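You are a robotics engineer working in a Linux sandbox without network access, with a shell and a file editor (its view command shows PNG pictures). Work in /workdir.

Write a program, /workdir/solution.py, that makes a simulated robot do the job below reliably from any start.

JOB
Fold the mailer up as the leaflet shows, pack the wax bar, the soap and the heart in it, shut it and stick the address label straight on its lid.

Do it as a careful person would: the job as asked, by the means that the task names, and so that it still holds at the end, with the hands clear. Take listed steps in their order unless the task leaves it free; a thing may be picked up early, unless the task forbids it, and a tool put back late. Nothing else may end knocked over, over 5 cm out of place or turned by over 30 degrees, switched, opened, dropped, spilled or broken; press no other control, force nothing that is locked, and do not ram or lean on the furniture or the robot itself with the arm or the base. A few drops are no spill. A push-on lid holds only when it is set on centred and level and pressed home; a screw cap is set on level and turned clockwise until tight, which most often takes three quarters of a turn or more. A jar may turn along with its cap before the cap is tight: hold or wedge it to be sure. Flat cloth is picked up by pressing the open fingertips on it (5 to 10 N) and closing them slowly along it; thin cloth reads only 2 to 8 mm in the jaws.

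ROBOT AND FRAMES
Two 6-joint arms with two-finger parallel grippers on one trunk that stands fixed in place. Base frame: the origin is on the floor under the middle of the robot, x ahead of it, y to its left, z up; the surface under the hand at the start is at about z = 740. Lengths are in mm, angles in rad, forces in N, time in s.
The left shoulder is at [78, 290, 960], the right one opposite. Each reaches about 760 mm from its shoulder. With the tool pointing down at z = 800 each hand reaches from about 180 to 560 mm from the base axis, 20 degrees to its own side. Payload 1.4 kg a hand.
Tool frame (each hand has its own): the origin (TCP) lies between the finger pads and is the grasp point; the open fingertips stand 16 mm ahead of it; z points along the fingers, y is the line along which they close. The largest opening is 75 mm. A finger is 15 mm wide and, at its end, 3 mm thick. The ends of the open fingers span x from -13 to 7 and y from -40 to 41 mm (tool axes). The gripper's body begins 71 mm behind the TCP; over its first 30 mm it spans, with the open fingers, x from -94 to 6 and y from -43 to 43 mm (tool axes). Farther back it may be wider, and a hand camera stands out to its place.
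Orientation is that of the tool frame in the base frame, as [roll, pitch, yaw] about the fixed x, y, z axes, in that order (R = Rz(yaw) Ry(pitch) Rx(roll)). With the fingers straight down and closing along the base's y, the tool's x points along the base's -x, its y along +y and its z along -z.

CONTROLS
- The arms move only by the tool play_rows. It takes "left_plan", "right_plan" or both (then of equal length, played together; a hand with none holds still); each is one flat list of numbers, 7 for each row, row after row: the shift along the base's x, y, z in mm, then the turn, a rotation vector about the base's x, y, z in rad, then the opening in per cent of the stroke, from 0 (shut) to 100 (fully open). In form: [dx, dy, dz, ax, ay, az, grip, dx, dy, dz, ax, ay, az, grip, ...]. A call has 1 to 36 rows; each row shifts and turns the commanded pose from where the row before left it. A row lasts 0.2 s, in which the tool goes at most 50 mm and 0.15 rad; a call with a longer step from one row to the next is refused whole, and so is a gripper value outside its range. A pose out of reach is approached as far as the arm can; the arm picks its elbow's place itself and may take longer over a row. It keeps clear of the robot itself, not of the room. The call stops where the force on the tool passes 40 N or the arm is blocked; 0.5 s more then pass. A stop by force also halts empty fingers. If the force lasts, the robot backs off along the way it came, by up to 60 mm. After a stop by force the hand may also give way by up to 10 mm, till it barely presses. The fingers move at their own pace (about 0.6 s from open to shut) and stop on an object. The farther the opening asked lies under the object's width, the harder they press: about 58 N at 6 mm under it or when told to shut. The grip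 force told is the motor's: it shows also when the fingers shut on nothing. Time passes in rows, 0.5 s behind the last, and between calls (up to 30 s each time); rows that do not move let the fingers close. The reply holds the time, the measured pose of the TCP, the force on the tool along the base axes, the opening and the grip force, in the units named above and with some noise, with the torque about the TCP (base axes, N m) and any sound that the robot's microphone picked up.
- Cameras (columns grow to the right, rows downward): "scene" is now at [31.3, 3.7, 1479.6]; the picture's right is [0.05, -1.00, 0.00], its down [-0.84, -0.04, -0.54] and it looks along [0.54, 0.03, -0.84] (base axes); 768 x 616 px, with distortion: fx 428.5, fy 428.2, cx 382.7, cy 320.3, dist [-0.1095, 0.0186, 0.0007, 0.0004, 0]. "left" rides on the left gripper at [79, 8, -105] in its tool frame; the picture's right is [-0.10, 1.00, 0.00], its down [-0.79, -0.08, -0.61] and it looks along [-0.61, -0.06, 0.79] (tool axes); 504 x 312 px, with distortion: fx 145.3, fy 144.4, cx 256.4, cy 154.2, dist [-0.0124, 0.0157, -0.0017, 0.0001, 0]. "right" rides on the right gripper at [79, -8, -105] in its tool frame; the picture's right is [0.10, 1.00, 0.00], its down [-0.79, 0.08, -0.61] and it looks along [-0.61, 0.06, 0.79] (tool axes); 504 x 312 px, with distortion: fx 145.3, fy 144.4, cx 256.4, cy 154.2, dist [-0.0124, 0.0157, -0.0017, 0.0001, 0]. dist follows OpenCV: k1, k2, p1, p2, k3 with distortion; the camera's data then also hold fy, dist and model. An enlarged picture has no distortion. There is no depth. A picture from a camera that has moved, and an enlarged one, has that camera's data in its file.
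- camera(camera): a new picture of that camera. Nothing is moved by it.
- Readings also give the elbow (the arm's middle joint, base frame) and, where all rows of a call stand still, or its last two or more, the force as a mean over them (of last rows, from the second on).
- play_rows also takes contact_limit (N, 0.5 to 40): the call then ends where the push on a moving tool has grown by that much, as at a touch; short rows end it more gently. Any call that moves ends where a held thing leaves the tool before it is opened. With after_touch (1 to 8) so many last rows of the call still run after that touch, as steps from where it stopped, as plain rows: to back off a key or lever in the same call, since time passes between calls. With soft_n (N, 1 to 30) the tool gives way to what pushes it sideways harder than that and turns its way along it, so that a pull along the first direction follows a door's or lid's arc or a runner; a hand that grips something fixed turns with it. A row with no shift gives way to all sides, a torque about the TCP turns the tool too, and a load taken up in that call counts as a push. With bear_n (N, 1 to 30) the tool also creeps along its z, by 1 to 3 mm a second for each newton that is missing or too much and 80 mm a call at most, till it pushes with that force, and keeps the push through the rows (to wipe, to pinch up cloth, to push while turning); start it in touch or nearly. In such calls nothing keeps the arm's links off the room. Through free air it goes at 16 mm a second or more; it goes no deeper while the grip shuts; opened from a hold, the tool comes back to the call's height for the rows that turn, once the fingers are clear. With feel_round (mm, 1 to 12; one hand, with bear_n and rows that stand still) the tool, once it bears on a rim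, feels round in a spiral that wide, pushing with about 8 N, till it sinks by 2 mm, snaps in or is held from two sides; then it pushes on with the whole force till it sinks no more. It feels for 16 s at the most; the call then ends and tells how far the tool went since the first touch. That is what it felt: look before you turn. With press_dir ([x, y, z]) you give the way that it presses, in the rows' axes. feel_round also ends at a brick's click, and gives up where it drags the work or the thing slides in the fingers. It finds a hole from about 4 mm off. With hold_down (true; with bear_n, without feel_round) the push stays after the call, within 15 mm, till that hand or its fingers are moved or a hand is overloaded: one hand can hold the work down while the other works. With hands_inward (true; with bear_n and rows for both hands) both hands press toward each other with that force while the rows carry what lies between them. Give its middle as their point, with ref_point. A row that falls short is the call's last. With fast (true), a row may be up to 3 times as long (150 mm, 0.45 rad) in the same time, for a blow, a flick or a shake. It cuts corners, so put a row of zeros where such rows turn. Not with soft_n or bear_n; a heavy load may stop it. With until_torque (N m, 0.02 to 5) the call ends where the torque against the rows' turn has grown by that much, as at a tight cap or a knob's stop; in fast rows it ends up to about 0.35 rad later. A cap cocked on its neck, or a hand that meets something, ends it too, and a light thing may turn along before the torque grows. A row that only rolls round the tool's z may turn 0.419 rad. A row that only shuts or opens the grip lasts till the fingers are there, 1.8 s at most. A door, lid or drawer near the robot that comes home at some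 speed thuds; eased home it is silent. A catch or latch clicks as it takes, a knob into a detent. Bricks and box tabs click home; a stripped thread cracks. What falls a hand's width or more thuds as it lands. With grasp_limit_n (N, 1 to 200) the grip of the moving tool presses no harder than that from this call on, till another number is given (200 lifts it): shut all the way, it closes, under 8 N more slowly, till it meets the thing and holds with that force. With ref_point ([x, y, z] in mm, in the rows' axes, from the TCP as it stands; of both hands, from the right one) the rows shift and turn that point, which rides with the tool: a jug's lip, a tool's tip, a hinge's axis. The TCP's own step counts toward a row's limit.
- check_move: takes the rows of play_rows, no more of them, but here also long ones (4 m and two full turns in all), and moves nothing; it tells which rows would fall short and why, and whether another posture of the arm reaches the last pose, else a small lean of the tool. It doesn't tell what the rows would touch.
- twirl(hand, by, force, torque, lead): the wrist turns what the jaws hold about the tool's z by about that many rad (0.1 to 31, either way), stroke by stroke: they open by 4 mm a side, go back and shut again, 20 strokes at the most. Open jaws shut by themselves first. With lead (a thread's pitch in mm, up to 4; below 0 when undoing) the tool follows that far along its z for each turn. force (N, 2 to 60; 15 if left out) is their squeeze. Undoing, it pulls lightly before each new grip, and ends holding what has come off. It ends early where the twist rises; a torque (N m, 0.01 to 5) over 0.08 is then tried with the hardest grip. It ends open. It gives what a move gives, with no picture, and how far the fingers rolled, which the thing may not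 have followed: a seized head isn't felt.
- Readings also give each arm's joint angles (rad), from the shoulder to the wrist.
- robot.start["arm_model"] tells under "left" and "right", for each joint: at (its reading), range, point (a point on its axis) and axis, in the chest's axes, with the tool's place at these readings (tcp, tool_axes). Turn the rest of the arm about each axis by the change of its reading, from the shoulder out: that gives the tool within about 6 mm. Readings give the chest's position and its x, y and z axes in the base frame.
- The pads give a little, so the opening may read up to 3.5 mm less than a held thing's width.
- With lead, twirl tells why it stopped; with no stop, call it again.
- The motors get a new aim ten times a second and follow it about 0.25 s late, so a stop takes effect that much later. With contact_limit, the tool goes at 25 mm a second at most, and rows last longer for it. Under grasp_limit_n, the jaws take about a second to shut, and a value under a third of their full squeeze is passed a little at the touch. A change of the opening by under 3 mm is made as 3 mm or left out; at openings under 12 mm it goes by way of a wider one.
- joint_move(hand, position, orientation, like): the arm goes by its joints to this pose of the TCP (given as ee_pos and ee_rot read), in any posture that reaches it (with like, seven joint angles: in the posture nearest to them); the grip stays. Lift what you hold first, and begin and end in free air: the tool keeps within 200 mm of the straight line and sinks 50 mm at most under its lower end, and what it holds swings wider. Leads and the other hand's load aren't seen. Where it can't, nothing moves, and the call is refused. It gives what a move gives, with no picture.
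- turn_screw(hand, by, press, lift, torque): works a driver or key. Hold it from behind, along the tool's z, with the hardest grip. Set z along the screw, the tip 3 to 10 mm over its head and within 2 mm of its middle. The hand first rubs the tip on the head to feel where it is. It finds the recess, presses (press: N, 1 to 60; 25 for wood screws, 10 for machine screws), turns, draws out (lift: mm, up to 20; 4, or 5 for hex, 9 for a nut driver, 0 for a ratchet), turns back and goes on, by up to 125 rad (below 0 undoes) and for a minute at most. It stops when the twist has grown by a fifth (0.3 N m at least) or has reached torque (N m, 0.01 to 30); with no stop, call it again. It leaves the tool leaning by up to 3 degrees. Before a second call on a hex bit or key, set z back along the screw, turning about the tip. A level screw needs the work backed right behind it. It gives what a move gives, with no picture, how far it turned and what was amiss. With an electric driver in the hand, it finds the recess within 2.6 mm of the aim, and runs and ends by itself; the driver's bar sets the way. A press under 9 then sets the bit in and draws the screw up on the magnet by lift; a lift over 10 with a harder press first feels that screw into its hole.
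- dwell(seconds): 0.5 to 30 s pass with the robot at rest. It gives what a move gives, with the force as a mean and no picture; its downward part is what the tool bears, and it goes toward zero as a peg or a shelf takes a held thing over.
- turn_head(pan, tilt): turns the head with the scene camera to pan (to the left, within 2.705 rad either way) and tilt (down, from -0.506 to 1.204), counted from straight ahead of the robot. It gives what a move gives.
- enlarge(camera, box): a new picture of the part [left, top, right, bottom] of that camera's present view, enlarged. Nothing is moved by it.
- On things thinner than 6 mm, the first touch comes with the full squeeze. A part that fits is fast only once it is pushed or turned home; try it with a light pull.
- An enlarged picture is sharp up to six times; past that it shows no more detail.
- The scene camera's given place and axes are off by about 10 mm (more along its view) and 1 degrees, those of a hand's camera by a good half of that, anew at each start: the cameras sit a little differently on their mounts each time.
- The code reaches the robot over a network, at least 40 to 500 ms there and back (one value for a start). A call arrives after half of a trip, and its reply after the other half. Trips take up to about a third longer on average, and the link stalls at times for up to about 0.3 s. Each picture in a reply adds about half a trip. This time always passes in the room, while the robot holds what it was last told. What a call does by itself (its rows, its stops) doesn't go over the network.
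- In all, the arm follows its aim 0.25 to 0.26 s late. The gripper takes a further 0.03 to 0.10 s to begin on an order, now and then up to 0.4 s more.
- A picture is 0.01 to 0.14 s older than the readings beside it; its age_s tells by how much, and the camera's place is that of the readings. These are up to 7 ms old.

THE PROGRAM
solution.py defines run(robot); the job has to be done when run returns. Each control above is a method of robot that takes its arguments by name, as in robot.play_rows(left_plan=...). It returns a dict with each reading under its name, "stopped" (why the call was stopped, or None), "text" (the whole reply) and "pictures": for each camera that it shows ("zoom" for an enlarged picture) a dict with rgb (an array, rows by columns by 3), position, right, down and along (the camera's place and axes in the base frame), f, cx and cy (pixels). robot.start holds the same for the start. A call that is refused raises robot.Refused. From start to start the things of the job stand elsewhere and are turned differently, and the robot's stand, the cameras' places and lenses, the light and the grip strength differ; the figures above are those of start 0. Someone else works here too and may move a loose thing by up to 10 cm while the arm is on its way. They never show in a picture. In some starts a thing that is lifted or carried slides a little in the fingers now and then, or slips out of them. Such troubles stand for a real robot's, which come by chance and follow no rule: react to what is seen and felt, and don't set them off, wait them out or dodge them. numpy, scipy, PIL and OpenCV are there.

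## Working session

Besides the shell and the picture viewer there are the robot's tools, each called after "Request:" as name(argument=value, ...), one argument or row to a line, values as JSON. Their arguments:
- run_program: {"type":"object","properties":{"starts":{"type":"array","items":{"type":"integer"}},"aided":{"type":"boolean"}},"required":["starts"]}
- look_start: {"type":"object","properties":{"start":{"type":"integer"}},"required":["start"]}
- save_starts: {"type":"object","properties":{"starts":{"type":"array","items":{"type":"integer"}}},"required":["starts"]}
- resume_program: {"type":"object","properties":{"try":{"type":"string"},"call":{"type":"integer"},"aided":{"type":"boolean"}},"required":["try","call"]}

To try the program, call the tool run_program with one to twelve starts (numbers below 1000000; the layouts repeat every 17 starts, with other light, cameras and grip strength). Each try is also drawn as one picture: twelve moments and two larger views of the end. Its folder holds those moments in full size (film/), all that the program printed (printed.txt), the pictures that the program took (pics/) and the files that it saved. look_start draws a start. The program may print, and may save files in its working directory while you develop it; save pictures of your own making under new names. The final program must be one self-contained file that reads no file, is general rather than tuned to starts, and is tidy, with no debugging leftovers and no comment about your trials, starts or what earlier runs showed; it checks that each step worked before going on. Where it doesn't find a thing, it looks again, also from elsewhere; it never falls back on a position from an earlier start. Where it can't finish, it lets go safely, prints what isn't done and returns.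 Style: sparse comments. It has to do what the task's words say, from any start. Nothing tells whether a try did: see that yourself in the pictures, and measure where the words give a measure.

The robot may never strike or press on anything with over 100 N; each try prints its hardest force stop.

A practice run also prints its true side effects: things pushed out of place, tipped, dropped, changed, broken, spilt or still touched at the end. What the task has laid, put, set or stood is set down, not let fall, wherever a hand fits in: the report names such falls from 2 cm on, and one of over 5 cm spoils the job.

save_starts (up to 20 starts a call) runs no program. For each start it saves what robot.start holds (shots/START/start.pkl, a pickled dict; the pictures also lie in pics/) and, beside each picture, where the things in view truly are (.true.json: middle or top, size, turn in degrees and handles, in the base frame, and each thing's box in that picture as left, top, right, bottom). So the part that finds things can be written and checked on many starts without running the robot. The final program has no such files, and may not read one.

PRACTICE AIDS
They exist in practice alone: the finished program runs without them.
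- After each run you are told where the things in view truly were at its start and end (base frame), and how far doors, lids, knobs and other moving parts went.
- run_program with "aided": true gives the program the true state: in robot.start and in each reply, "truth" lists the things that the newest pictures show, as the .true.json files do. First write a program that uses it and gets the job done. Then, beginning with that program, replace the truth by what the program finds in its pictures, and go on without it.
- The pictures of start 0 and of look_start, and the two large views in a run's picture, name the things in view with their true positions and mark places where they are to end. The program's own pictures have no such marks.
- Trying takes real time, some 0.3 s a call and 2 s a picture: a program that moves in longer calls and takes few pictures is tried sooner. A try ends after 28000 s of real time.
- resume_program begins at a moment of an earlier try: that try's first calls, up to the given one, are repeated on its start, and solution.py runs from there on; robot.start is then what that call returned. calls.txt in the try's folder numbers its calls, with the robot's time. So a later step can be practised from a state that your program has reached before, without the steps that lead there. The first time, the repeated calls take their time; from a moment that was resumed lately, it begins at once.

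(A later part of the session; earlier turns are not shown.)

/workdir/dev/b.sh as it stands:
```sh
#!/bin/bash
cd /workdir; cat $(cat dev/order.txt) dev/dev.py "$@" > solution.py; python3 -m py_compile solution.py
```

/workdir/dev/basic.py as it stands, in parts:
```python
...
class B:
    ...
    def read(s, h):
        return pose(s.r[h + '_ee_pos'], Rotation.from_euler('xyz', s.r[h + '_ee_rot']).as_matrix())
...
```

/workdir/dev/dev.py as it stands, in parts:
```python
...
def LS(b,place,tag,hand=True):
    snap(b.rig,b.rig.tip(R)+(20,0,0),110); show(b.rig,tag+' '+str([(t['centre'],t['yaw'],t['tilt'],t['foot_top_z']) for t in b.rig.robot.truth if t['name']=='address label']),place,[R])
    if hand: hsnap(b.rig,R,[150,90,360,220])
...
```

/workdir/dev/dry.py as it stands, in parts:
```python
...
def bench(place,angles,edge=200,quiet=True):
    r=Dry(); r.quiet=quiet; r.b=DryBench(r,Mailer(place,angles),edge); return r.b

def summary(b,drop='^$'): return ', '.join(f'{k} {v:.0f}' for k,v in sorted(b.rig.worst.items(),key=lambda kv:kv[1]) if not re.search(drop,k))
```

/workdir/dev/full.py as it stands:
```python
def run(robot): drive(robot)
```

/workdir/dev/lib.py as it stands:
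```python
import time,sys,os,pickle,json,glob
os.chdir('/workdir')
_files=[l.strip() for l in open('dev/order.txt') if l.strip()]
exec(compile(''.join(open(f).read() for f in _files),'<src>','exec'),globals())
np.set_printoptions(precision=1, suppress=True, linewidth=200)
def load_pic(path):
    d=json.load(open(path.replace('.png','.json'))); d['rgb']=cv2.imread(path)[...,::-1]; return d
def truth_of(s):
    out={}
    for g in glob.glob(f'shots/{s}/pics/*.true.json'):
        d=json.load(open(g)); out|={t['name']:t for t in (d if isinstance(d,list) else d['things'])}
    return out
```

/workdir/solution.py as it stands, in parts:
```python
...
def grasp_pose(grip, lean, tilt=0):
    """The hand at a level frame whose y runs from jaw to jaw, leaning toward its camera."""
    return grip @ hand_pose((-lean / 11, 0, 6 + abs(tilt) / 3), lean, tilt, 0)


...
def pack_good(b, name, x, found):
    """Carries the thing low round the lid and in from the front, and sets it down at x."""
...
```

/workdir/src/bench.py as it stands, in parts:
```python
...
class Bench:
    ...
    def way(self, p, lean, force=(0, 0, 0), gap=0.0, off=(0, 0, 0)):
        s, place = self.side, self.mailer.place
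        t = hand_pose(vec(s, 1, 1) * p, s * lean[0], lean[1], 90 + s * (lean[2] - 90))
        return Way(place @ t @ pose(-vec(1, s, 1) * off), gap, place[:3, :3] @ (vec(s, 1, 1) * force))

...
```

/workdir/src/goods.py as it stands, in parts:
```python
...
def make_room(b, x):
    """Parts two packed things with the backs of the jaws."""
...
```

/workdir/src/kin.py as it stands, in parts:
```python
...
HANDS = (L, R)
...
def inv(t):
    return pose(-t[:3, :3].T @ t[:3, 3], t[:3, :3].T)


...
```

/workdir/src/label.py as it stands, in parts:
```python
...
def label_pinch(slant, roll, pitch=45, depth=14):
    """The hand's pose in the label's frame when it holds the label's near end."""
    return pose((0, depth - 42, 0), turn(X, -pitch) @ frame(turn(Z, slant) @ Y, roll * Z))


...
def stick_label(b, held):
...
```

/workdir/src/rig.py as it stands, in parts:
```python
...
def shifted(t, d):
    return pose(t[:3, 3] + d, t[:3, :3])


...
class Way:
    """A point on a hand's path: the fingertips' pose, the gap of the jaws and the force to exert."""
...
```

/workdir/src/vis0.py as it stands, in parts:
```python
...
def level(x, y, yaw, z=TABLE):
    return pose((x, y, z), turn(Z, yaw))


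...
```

```bash
cd /workdir; cat > dev/d9.py <<'E'
exec(open('/workdir/dev/dry.py').read())
def log(*a):
    if a[0]=='go': print(a,end=' ')
def S(*a,**k): pass
Q=LS=keep=V=S
F={f'{h} {e}':90 for h in HANDS for e in ('front ear','back ear','outer','top','inner')}|{'front':89,'back':89,'tuck':45,'lid':0,'left wing':87,'right wing':87}
def pick(b,name,place,grip,width,lean,tilt):
    low=grasp_pose(place@grip,lean,tilt); b.rig.way[L]=Way(shifted(low,38*Z),width); return low
def label_in_hand(rig,held): return held
for X0 in (400,417,435):
    for name,x in (('wax bar',-35),('soap',33),('heart',-3)):
        b=bench(level(X0,45,-60),F,quiet=2); pack_good(b,name,x,{name:level(470,462,20)}); print(X0,name,summary(b))
    b=bench(level(X0,45,-60),F,quiet=2); make_room(b,-4); print('room',summary(b))
    for ch in ((0,1),(10,1),(0,-1)):
        b=bench(level(X0+4,45,-60),F|{'lid':90,'tuck':89},quiet=2); stick_label(b,inv(label_pinch(*ch,0,7))); print('label',ch,summary(b))
E
python3 dev/d9.py
```

```text
400 wax bar L trunk -3, L:tuck -0
400 soap L trunk -3, L:tuck -0
400 heart L trunk -3
room L trunk -3
('go', 'right', 6, 0.0) ('go', 'right', 3, 0.0) label (0, 1) 
('go', 'right', 6, 0.0) ('go', 'right', 3, 0.0) label (10, 1) R:lid -0
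('go', 'right', 2, 0.0) ('go', 'right', 13, 0.0) label (0, -1) 
417 wax bar L:tuck -0
417 soap L:tuck -0
417 heart 
room 
('go', 'right', 6, 0.0) ('go', 'right', 3, 0.0) label (0, 1) 
('go', 'right', 2, 0.0) ('go', 'right', 3, 0.0) label (10, 1) R:lid -0
('go', 'right', 2, 0.0) ('go', 'right', 1, 0.0) label (0, -1) 
435 wax bar L:tuck -0
435 soap L:tuck -0
435 heart 
room 
('go', 'right', 2, 0.0) ('go', 'right', 3, 0.0) label (0, 1) 
('go', 'right', 2, 0.0) ('go', 'right', 3, 0.0) label (10, 1) R:lid -0
('go', 'right', 2, 0.0) ('go', 'right', 1, 0.0) label (0, -1) 
```

```bash
cd /workdir; sed -i "s/for t in b.rig.robot.truth if/for t in b.rig.robot.truth or [] if/" dev/dev.py; python3 - <<'E'
exec(open('dev/lib.py').read())
for s in range(17):
    t=truth_of(s); print(s,*[f"{n[:5]}{[round(c) for c in t[n]['centre'][:2]]}{round(t[n]['yaw'])}" for n in ('mailer','wax bar','soap','heart','address label') if n in t])
E
dev/b.sh dev/full.py
```

```text
0 maile[479, -118]-10 wax b[322, 362]64 soap[368, 249]149 heart[612, 395]148 addre[460, -385]-90
1 maile[442, -37]147 wax b[554, 331]-63 soap[393, 353]103 heart[680, 166]-176 addre[445, -344]-123
2 maile[341, -151]-111 wax b[430, 287]74 soap[629, 174]175 heart[536, 133]-67 addre[305, -453]-78
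3 maile[431, -85]-134 wax b[366, 154]-45 soap[351, 308]121 heart[606, 190]165 addre[513, -461]-53
4 maile[386, -65]-15 wax b[228, 450]-87 soap[506, 306]0 heart[272, 283]176 addre[385, -379]-63
5 maile[488, -163]-131 wax b[506, 145]171 soap[401, 175]46 heart[485, 307]180 addre[353, -499]-85
6 maile[511, -165]-28 wax b[430, 254]-119 soap[452, 426]150 heart[585, 244]115 addre[503, -386]-93
7 maile[342, -128]-85 wax b[244, 293]-137 soap[425, 130]-104 heart[386, 315]47 addre[440, -376]-116
8 maile[425, 112]169 wax b[229, 258]154 soap[326, 401]155 heart[485, 354]171 addre[312, -362]-90
9 maile[396, -48]-78 wax b[411, 388]-70 soap[561, 380]-51 heart[442, 232]-10 addre[577, -362]-81
10 maile[456, -146]42 wax b[503, 406]-159 soap[525, 119]-34 heart[564, 238]-161 addre[437, -408]-79
11 maile[442, -164]-46 wax b[390, 103]-86 soap[401, 226]-3 heart[596, 194]133 addre[353, -448]-78
12 maile[423, 71]-116 wax b[403, 400]97 soap[519, 449]68 heart[590, 315]-78 addre[386, -350]-126
13 maile[370, -96]-71 wax b[414, 265]-58 soap[477, 155]21 heart[550, 289]126 addre[563, -370]-72
14 maile[510, -172]26 wax b[442, 260]-36 soap[588, 295]-150 heart[567, 209]-13 addre[600, -397]-56
15 maile[478, -89]-35 wax b[375, 274]34 soap[558, 378]45 heart[648, 253]164 addre[412, -370]-126
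16 maile[440, -240]32 wax b[362, 147]-152 soap[234, 158]97 heart[501, 98]-107 addre[459, -469]-84
```

```bash
cd /workdir; ls; cat dev/order.txt; wc -l src/*.py solution.py; ls runs | tail -5
```

```text
__pycache__
dev
pics
runs
shots
solution.py
src
start0
src/kin.py
src/vis0.py
src/blank.py
src/rig.py
src/model.py
src/track.py
src/calib.py
src/slide.py
src/bench.py
src/fold.py
src/shut.py
src/goods.py
src/label.py
src/main.py
   164 src/bench.py
    10 src/blank.py
    51 src/calib.py
   194 src/fold.py
   222 src/goods.py
   102 src/kin.py
   162 src/label.py
   225 src/main.py
   140 src/model.py
   255 src/rig.py
    80 src/shut.py
   124 src/slide.py
   146 src/track.py
   161 src/vis0.py
  2155 solution.py
  4191 total
071_start9
072_start33
073_start9
074_start9
075_start18
```

```bash
cd /workdir; cat dev/b.sh dev/full.py dev/m.sh
```

```text
#!/bin/bash
cd /workdir; cat $(cat dev/order.txt) dev/dev.py "$@" > solution.py; python3 -m py_compile solution.py
def run(robot): drive(robot)
#!/bin/bash
# compact logs of the last n runs (or given dirs); optional grep pattern in $G
cd /workdir; if [[ $1 =~ ^[0-9]{1,2}$ ]]; then ds=$(ls -d runs/* | tail -$1); else ds=$(ls -d runs/$1*); fi
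for d in $ds; do echo "## $d"; sed -E "s/ [LR]?(front|back|frontE|backE|outer|top|inner)=(89|90)(\.[0-9])?\b//g; s/'//g; s/np.float64//g; s/array//g; s/  +/ /g" $d/log.txt | grep -E "${G:-.}" | cut -c1-${W:-170}; done
```

```bash
cd /workdir; cat src/main.py src/goods.py
```

```text
def survey(rig):
    """Finds the table and the blank, and fits the cameras and the arms to it."""
    rig.travel({h: Way(PARK[h], 0) for h in HANDS})
    edge = find_table_edge(rig.look_at(vec(450, 0, TABLE)))
    for _ in range(3):
        blank = find_flat_blank([rig.scene_view()], OUTLINE)[0]
        view = rig.close_up(apply(blank, (0, 60, 0)), 340)
        if locate_camera(view, blank, OUTLINE, (30, 20, 12, 8, 5, 3, 3)) is None:
            continue
        rig.scene_fix = inv(view.given) @ view.pose
        if all(calibrate_arm(rig, h, blank) for h in HANDS) and lies_at(see_flat(rig), blank, 3):
            break
    else:
        raise Failed("the flat mailer is not to be made out")
    shift = -np.append(np.mean([arm.x[6:8] for arm in rig.arm.values()], 0), 0)
    for hand, arm in rig.arm.items():
        arm.x[6:9] += shift
        rig.way[hand] = Way(shifted(rig.way[hand].t, shift), 0)
    rig.scene.pose = shifted(rig.scene.pose, shift)
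    rig.scene_fix = inv(rig.scene.given) @ rig.scene.pose
    log('survey', edge, shift, brief(Mailer(blank)))
    return Bench(rig, Mailer(shifted(blank, shift)), edge + shift[0])


TRIES = 4
PACKING = level(417, 45, -60)
FRONT, BACK, LID = ("front", 70, 100), ("back", 55, 100), ("lid", -12, 14)


def back_wall(b):
    if b.mailer.angle["back"] < 10:
        b.mailer = slide_flat(b.rig, see_flat(b.rig), level(max(390, b.edge + 140), -10, 0), b.edge)
    raise_back(b, 156 + 3 * b.tries)
    b.park()
    angle = b.look(("back", 0, 90), ("left back ear+right back ear", -24, 2))
    expect(angle["back"] > 83.5 - 0.5 * b.tries, "the back wall doesn't stay up")


def front_wall(b):
    raise_front(b)
    b.park()
    expect(b.look(("front", 0, 120), BACK)["front"] > 68, "the front wall doesn't stay up")


def hold_at(b, place, x, press=8):
    if b.parked(b.holder):
        hold_front(b, x)
    move_to(b, place, press)


def move_to(b, place, press=8):
    b.carry(b.holder, place)
    b.rig.move({b.holder: Way(force=-press * Z)})


def release(b):
    b.leave(b.holder, 30, 40, gap=36)
    b.park(b.holder)


def ears(b, hand, place):
    b.turn_to(hand)
    hold_at(b, place, -58)
    b.look(FRONT, BACK)
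    fold_ears(b)
    b.park(hand)
    release(b)
    angle = b.look(FRONT, BACK, ("front ear", 0, 140), ("back ear", -20, 140))
    expect(min(angle[b.name("front ear")], angle[b.name("back ear")]) > 82, "an ear doesn't stay in")


def side_wall(b, hand, raised_at, rolled_at):
    b.turn_to(hand)
    outer, rolled = b.name("outer"), ("outer+top+inner", 40, 90)
    if b.mailer.angle[outer] < 30:
        hold_at(b, raised_at, -20)
        if b.look(FRONT, BACK)["back"] < 84:
            stand_back(b)
        raise_side(b)
        b.park(hand)
        move_to(b, rolled_at, 10)
        b.mailer = b.mailer.bent({b.name("top"): 49, b.name("inner"): 4})
        expect(b.look(("outer", 0, 90), BACK)[outer] > 30, "the outer wall doesn't stay up")
    else:
        hold_at(b, rolled_at, -20, 10)
        b.look(FRONT, BACK)
    for _ in range(3):
        b.rig.clicked = False
        if b.mailer.angle["back"] < 84:
            stand_back(b)
        roll_side(b)
        b.park(hand)
        b.mailer = b.mailer.bent({b.name("front ear"): 90, b.name("back ear"): 90})
        if b.look(rolled, BACK)[outer] > 75:
            break
    release(b)
    expect(b.look(FRONT)[outer] > 75, "the inner wall doesn't stay rolled in")
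    seat_side(b)
    b.park(hand)
    expect(b.look(rolled, FRONT, BACK)[outer] > 84, "the tabs don't hold")


def tuck(b):
    b.turn_to(R)
    hold_at(b, level(435, 95, -90), -45, 10)
    b.look(("lid", -10, 10))
    fold_tuck(b)
    b.park(R)
    expect(b.look(LID, ("tuck", 0, 56))["tuck"] > 25, "the tuck doesn't stay folded")
    b.mailer = b.mailer.bent({"tuck": 48})


def wing(b, hand, place):
    b.turn_to(hand)
    hold_at(b, place, -45, 10)
    b.look(LID)
    fold_wing(b, 158 + 5 * b.tries)
    b.park(hand)
    if hand == L:
        b.carry(b.holder, PACKING)
    release(b)
    expect(b.look(LID, ("wing", 0, 110))[b.name("wing")] > 82, "the wing doesn't stay folded")


def bring_back(b):
    b.turn_to(L)
    if not lies_at(b.mailer, PACKING, 28):
        hold_at(b, PACKING, -45)
        release(b)
        b.look()


def pack(b):
    """Sets the wax bar and the soap down side by side, parts them and sets the heart between them, or else on them."""
    parted = 0
    for _ in range(10):
        inside = packed(b)
        left = [n for n in GOODS if n not in inside]
        if not left:
            return
        bring_back(b)
        if left[0] != "heart":
            pack_good(b, left[0], {"wax bar": -35, "soap": 33}[left[0]], see_goods(b, left))
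        else:
            low, high = inside["wax bar"] + 20.5, inside["soap"] - 23.5
            if high - low < 54 and parted < 2:
                make_room(b, (low + high) / 2)
                parted += 1
            else:
                pack_good(b, "heart", (low + high) / 2, see_goods(b, left), THICK * (high - low < 48))
        b.look()
    raise Failed("the goods don't stay in the mailer")


def shut(b):
    expect(b.mailer.angle["lid"] < 25, "the lid has sprung back half way")
    bring_back(b)
    shut_lid(b)
    b.go(L, b.way((110, 0, 190), (45, 0, 0), gap=62))
    from_side = b.rig.hand_view(L, [130, 30, 380, 185])
    hidden = arm_mask(from_side, shapes_now(b.rig))
    b.park()
    b.mailer = b.mailer.bent({"lid": 90.5, "tuck": 89})
    b.look()
    lid = scan_crease(from_side, hidden, b.mailer, ["lid"], (0, 90), ["tuck"]).angle["lid"]; log('lid', lid); keep(overlay(from_side, b.mailer, hidden))
    if lid < 75:
        b.mailer = b.mailer.bent({"lid": lid})
        raise Failed("the lid doesn't stay shut")


def label(b):
    stick_label(b, take_label(b))


STEPS = (("moving the goods aside", clear_goods),
         ("raising the back wall", back_wall),
         ("raising the front wall", front_wall),
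         ("folding the right ears", ears, R, level(400, 45, -90)),
         ("folding the left ears", ears, L, level(385, 0, -90)),
         ("rolling the left wall", side_wall, L, level(400, 0, -90), level(400, 0, -90)),
         ("rolling the right wall", side_wall, R, level(400, 150, -90), level(400, 60, -90)),
         ("folding the tuck", tuck),
         ("folding the right wing", wing, R, level(390, 50, -90)),
         ("folding the left wing", wing, L, level(380, -45, -90)),
         ("packing the goods", pack),
         ("shutting the lid", shut),
         ("sticking the label on", label),
         ("checking the label", check_label))


def let_go(b):
    rig = b.rig
    if rig.way[L].gap == 0 and rig.width(L) > 35 and b.mailer.angle["left wing"] > 60:
        set_down(b, shifted(rig.way[L].t, (TABLE + 8 - rig.tip(L)[2]) * Z), rig.width(L))
    for hand in (b.worker, b.holder):
        if not b.parked(hand):
            b.leave(hand, 30, 40, gap=min(rig.width(hand) + 20, 75))
            b.park(hand)


def carry_out(b, step, *arguments):
    """Does a step. Where it fails, the hands let go, and it is begun again from what is seen then."""
    for b.tries in range(TRIES):
        try:
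            if b.tries:
                b.look()
            return step(b, *arguments)
        except (Failed, b.rig.robot.Refused) as failure:
            print("Trouble:", failure); log('RETRY', failure)
            let_go(b)
    raise Failed("it failed again and again")


def run(robot):
    todo = list(STEPS)
    try:
        b = survey(Rig(robot))
        while todo:
            carry_out(b, *todo[0][1:])
            todo.pop(0)
        print("The mailer is folded, packed, shut and labelled.")
    except (Failed, robot.Refused) as failure:
        print(f"Stopped, as {failure}. Not done:", ", ".join(name for name, *_ in todo))


HEART = vec(*[(25.5 * math.sin(t) ** 3, 4 + 1.59 * np.dot((13, -5, -2, -1), np.cos(t * np.arange(1, 5)))) for t in np.linspace(0, 2 * math.pi, 32)])
GOODS = {"wax bar": flat_outline(vec((45, -20.5), (45, 20.5))), "soap": flat_outline(vec((34, -23.5), (34, 23.5))), "heart": HEART}
# Where the jaws take each thing: their middle in its frame, the bearing across them, and the width between them.
GRASPS = {"wax bar": [(0, 0, 0, 41)], "soap": [(0, 0, 0, 47)], "heart": [(0, 9, 90, 51), (-6.5, 3.3, 46, 45), (6.5, 3.3, -46, 45)]}
THICK = 16.0


def colours(view):
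    """Masks of each thing's colour, of its paper band and of the bare table, told apart by how they differ from the table."""
    r, g, b = np.log(np.moveaxis(cv2.GaussianBlur(view.rgb, (3, 3), 0), -1, 0) + 8.0)
    u, v = (d - np.median(d[view.wood] if view.wood.any() else d) for d in (r - g, b - g))
    own = {"wax bar": (v > 0.5) & (v + 2 * u > 0.45) & (u < 0.2), "soap": (u < -0.04) & (u > -0.35) & (v < -0.13), "heart": u > 0.4}
    return own, (v > 0.2) & (np.abs(u + 0.2) < 0.2), (np.abs(u) < 0.1) & (np.abs(v) < 0.13) | view.teal


def find_good(view, hidden, name, near, reach, edge):
    """The thing's place within reach of the point near on the level where it lies, or None."""
    own, paper, bare = colours(view)
    vote = np.where(own[name], 1.0, np.where(bare | np.any(list(own.values()), 0), -1.0, 0.3 * paper)) * (1 - hidden)
    cell, k = 1.5, 46

    def ground(image, middle, n):
        grid = middle + cell * np.moveaxis(np.mgrid[-n:n + 1, -n:n + 1, :1], 0, -1)[:, :, 0]
        return grid, view.sample(image, view.project(grid))

    grid, seen = ground(own[name] * (1 - hidden), near + THICK / 2 * Z, int(reach / cell))
    seen = cv2.GaussianBlur(np.float32(seen * (grid[..., 0] > edge)), (0, 0), 15, borderType=cv2.BORDER_CONSTANT)
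    middle = grid[np.unravel_index(seen.argmax(), seen.shape)]
    grid, seen = ground(vote, middle, k + 30)
    ray = middle - view.pose[:3, 3]
    best = (0, None)
    for yaw in range(0, 360 if name == "heart" else 180, 3):
        shape = np.zeros((2 * k + 1,) * 2, np.uint8)
        for z in np.linspace(-0.45, 0.45, 4) * THICK:
            outline = GOODS[name] @ turn(Z, yaw)[:2, :2].T + z * ray[:2] / ray[2]
            cv2.fillPoly(shape, [np.int32((outline / cell + k)[:, ::-1] * 16)], 1, shift=4)
        score = cv2.matchTemplate(seen, np.float32(shape), cv2.TM_CCORR)
        i, j = np.unravel_index(score.argmax(), score.shape)
        best = max(best, (score[i, j], level(*grid[i + k, j + k, :2], yaw, near[2])), key=lambda b: b[0])
    share = best[0] * cell ** 2 / cv2.contourArea(np.float32(GOODS[name]))
    log('good', name, share, best[1] is not None and (best[1][:2, 3], round(yaw_of(best[1]))))
    return best[1] if share > 0.42 else None


def see_goods(b, names):
    """Finds the things on the table, where need be with the left hand's camera."""
    rig, middle = b.rig, vec(b.edge + 250, 290, TABLE)
    view = rig.close_up(middle, 380)
    hidden = arm_mask(view, shapes_now(rig)); keep(view.rgb)
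    found = {n: find_good(view, hidden, n, middle, 310, b.edge - 30) for n in names}
    for x, y, spin in ((400, 300, 180), (380, 120, 200), (300, 420, 160), (420, -60, 160)):
        missing = [n for n in names if found[n] is None]
        if missing:
            b.go(L, Way(hand_pose((x, y, TABLE + 230), -10, 0, spin), 75))
            view = rig.hand_view(L)
            hidden = arm_mask(view, shapes_now(rig))
            found |= {n: find_good(view, hidden, n, vec(x + 60, y, TABLE), 260, b.edge - 30) for n in missing}
    for n in names:
        if found[n] is None:
            raise Failed(f"the {n} is not to be seen")
    return found


def grasp_pose(grip, lean, tilt=0):
    """The hand at a level frame whose y runs from jaw to jaw, leaning toward its camera."""
    return grip @ hand_pose((-lean / 11, 0, 6 + abs(tilt) / 3), lean, tilt, 0)


def leeway(b, t):
    shapes, dots = [Shape(b.rig.arm[L], shifted(t, up * Z), 70) for up in (0, 50)], b.standing()[::3]
    return min(min(100 * s.room - 12, s.off_trunk() - 12, s.off_table() - 5, s.distance(dots).min()) for s in shapes)


def grasps(b, name, place, others, leans):
    """The ways in which the left hand can take the thing, the best first: its grip in the thing's frame, width, lean and tilt."""
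    ways = []
    for (x, y, bearing, width), flip, lean, tilt in itertools.product(GRASPS[name], (0, 180), leans, (0, -8, 8)):
        grip = level(x, y, bearing + flip, 0)
        room = leeway(b, grasp_pose(place @ grip, lean, tilt))
        jaws = apply(place @ grip, [(0, s * (width / 2 + 12), 0) for s in (1, -1)])
        free = min([np.linalg.norm(apply(p, np.column_stack([GOODS[n], 0 * GOODS[n][:, 0]]))[:, None] - jaws, axis=-1).min() for n, p in others.items()] + [20])
        if room > 0:
            ways.append((min(room, 12) + free - abs(tilt) - abs(lean - 15) / 5, (grip, width, lean, tilt)))
    return [way for _, way in sorted(ways, key=lambda w: -w[0])]


def holds(rig, width):
    return abs(rig.width(L) - width) < 7


def pick(b, name, place, grip, width, lean, tilt):
    """Takes the thing and lifts it a little. Gives the pose of the hand where it took it, or None."""
    rig, gap = b.rig, min(width + 24, 72)
    b.go(L, Way(backed(grasp_pose(place @ grip, lean, tilt), 25, 35), gap))
    view = rig.hand_view(L, [130, 50, 380, 205]); keep(view.rgb)
    seen = find_good(view, arm_mask(view, shapes_now(rig)[:1]), name, place[:3, 3], 50, b.edge - 30)
    if seen is None:
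        return None
    if name != "heart" and seen[:3, 0] @ place[:3, 0] < 0:
        seen = seen @ level(0, 0, 180, 0)
    if np.linalg.norm(seen[:3, 3] - place[:3, 3]) > 25 or abs(wrap(yaw_of(seen) - yaw_of(place))) > 20:
        return None
    low = grasp_pose(seen @ grip, lean, tilt)
    rig.move({L: [shifted(low, 25 * Z), low]}, 10)
    rig.settle(L, low[:3, 3], 1.5, tries=2)
    rig.grip(L, 0, grasp_limit_n=GRIP)
    if holds(rig, width) and rig.move({L: shifted(low, 38 * Z)}, 10, holding=True) and holds(rig, width):
        return low
    log('pick failed', rig.width(L))
    if rig.width(L) > 25:
        rig.move({L: shifted(low, 2 * Z)}, 10)
    b.leave(L, 15, 50, gap)
    return None


def set_down(b, t, width):
    rig = b.rig
    rig.move({L: [shifted(t, 6 * Z), shifted(t, -0.5 * Z)]}, 6)
    rig.move({L: [Way(gap=width + 5)] * 3})


def put_on_table(b, t, width):
    if holds(b.rig, width):
        b.go(L, Way(shifted(t, 40 * Z), 0), 50)
    if b.rig.width(L) > 30:
        set_down(b, t, width)
        b.leave(L, 15, 50, width + 16)


def draw_near(b, place):
    """Draws a thing that can't be grasped where it lies toward the free part of the table, with a finger on its top."""
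    top = place[:3, 3] + THICK * Z
    toward = unit(vec(400, 380, top[2]) - top)
    start, end = finger_pose(L, top), finger_pose(L, top + 90 * toward)
    b.go(L, Way(shifted(start, 45 * Z), 0))
    b.rig.move({L: [start, Way(force=-5 * Z), Way(end, 0, 2 * toward - 5 * Z)]}, 10)
    b.leave(L)


def in_the_way(p):
    return p[1] < 325 or p[1] < 440 and 250 < p[0] < 520


def park_good(b, name, found):
    """Puts the thing down where the folding leaves it alone and the hand can take it again for packing."""
    place, others = found[name], {n: p for n, p in found.items() if n != name}
    spots = [vec(x, y, TABLE) for x, y in ((560, 450), (565, 350), (470, 462), (370, 462), (270, 455), (620, 400), (232, 350))]
    spots = [p for p in spots if p[0] > b.edge + 45 and all(np.linalg.norm(p - o[:3, 3]) > 88 for o in others.values())]
    for way, spot, swing in itertools.product(grasps(b, name, place, others, (-25, -10, 5, 15, 25, 35, 45)), spots, (0, -40, 40, -80, 80)):
        goal = level(*spot[:2], math.degrees(math.atan2(300 - spot[1], 60 - spot[0])) + swing)
        there = grasp_pose(goal, *way[2:])
        if min(leeway(b, there), leeway(b, grasp_pose(goal, PACK_LEAN))) > 4:
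            log('park', name, way[1:], spot, swing)
            if pick(b, name, place, *way) is not None:
                put_on_table(b, there, way[1])
            break
    else:
        draw_near(b, place)
    b.park(L)


def clear_goods(b):
    for _ in range(6):
        found = see_goods(b, GOODS)
        left = [n for n, p in found.items() if in_the_way(p[:3, 3])]
        if not left:
            return b.park(L)
        park_good(b, max(left, key=lambda n: found[n][1, 3]), found)
    raise Failed("the goods can't be moved out of the way")


PACK_LEAN = 36


def packed(b):
    """The things whose colour shows on the mailer's floor, with how far to the right they lie."""
    view = b.rig.close_up(apply(b.mailer.place, (0, 0, 20)), 330); keep(view.rgb)
    own, grid = colours(view)[0], np.mgrid[-86:87:2, -56:57:2, 14:15].reshape(3, -1).T
    uv = view.project(apply(b.mailer.place, grid))
    seen = {n: grid[view.sample(own[n], uv) > 0.5] for n in GOODS}
    log('packed', {n: (len(p), p.mean(0)[:2] if len(p) else 0) for n, p in seen.items()})
    return {n: p[:, 0].mean() for n, p in seen.items() if len(p) > 70}


def in_mailer(b, x, up=0.0, back=0.0, y=4):
    return backed(grasp_pose(b.mailer.place @ level(x, y, -90, CARD + up), PACK_LEAN, -np.clip(x, -35, 35) / 6), back)


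def way_in(b, x):
    """Low round the lid and in from the front."""
    return [in_mailer(b, -250, 52, y=50), in_mailer(b, -150, 15, 95), in_mailer(b, x / 2, 15, 95), in_mailer(b, x, 54, 14), in_mailer(b, x, 24)]


def pack_good(b, name, x, found, up=0.0):
    rig, others = b.rig, {n: p for n, p in found.items() if n != name}
    ways = [way for way in grasps(b, name, found[name], others, (PACK_LEAN,)) if way[3] == 0]
    if not ways:
        return park_good(b, name, found)
    width, taken, path = ways[0][1], pick(b, name, found[name], *ways[0]), way_in(b, x)
    if taken is None:
        return b.park(L)
    if b.go(L, Way(path[0], 0), 50) and b.unmoved() and rig.move({L: path[1:]}, 18, holding=True):
        set_down(b, in_mailer(b, x, up), width); S(b, name, rad=150)
        rig.move({L: path[-1]}, 10)
        rig.move({L: path[-2::-1]}, 28)
    else:
        put_on_table(b, taken, width)
    b.park(L)


def make_room(b, x):
    """Parts two packed things with the backs of the jaws."""
    rig, path = b.rig, way_in(b, x)
    b.approach(L, Way(path[0], 0))
    rig.move({L: path[1:]}, 28)
    rig.move({L: in_mailer(b, x, -1)}, 6); Q(b, 'between', (0, 0, 10))
    rig.move({L: [Way(in_mailer(b, x * (1 - s), -1), 66 * s) for s in np.linspace(0.1, 1, 10)] + [Way()] * 3}); S(b, 'spread', rad=150)
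    rig.move({L: [Way(gap=54), in_mailer(b, 0, 24)]}, 10)
    rig.move({L: way_in(b, 0)[-2::-1]}, 28)
    b.park(L)
```

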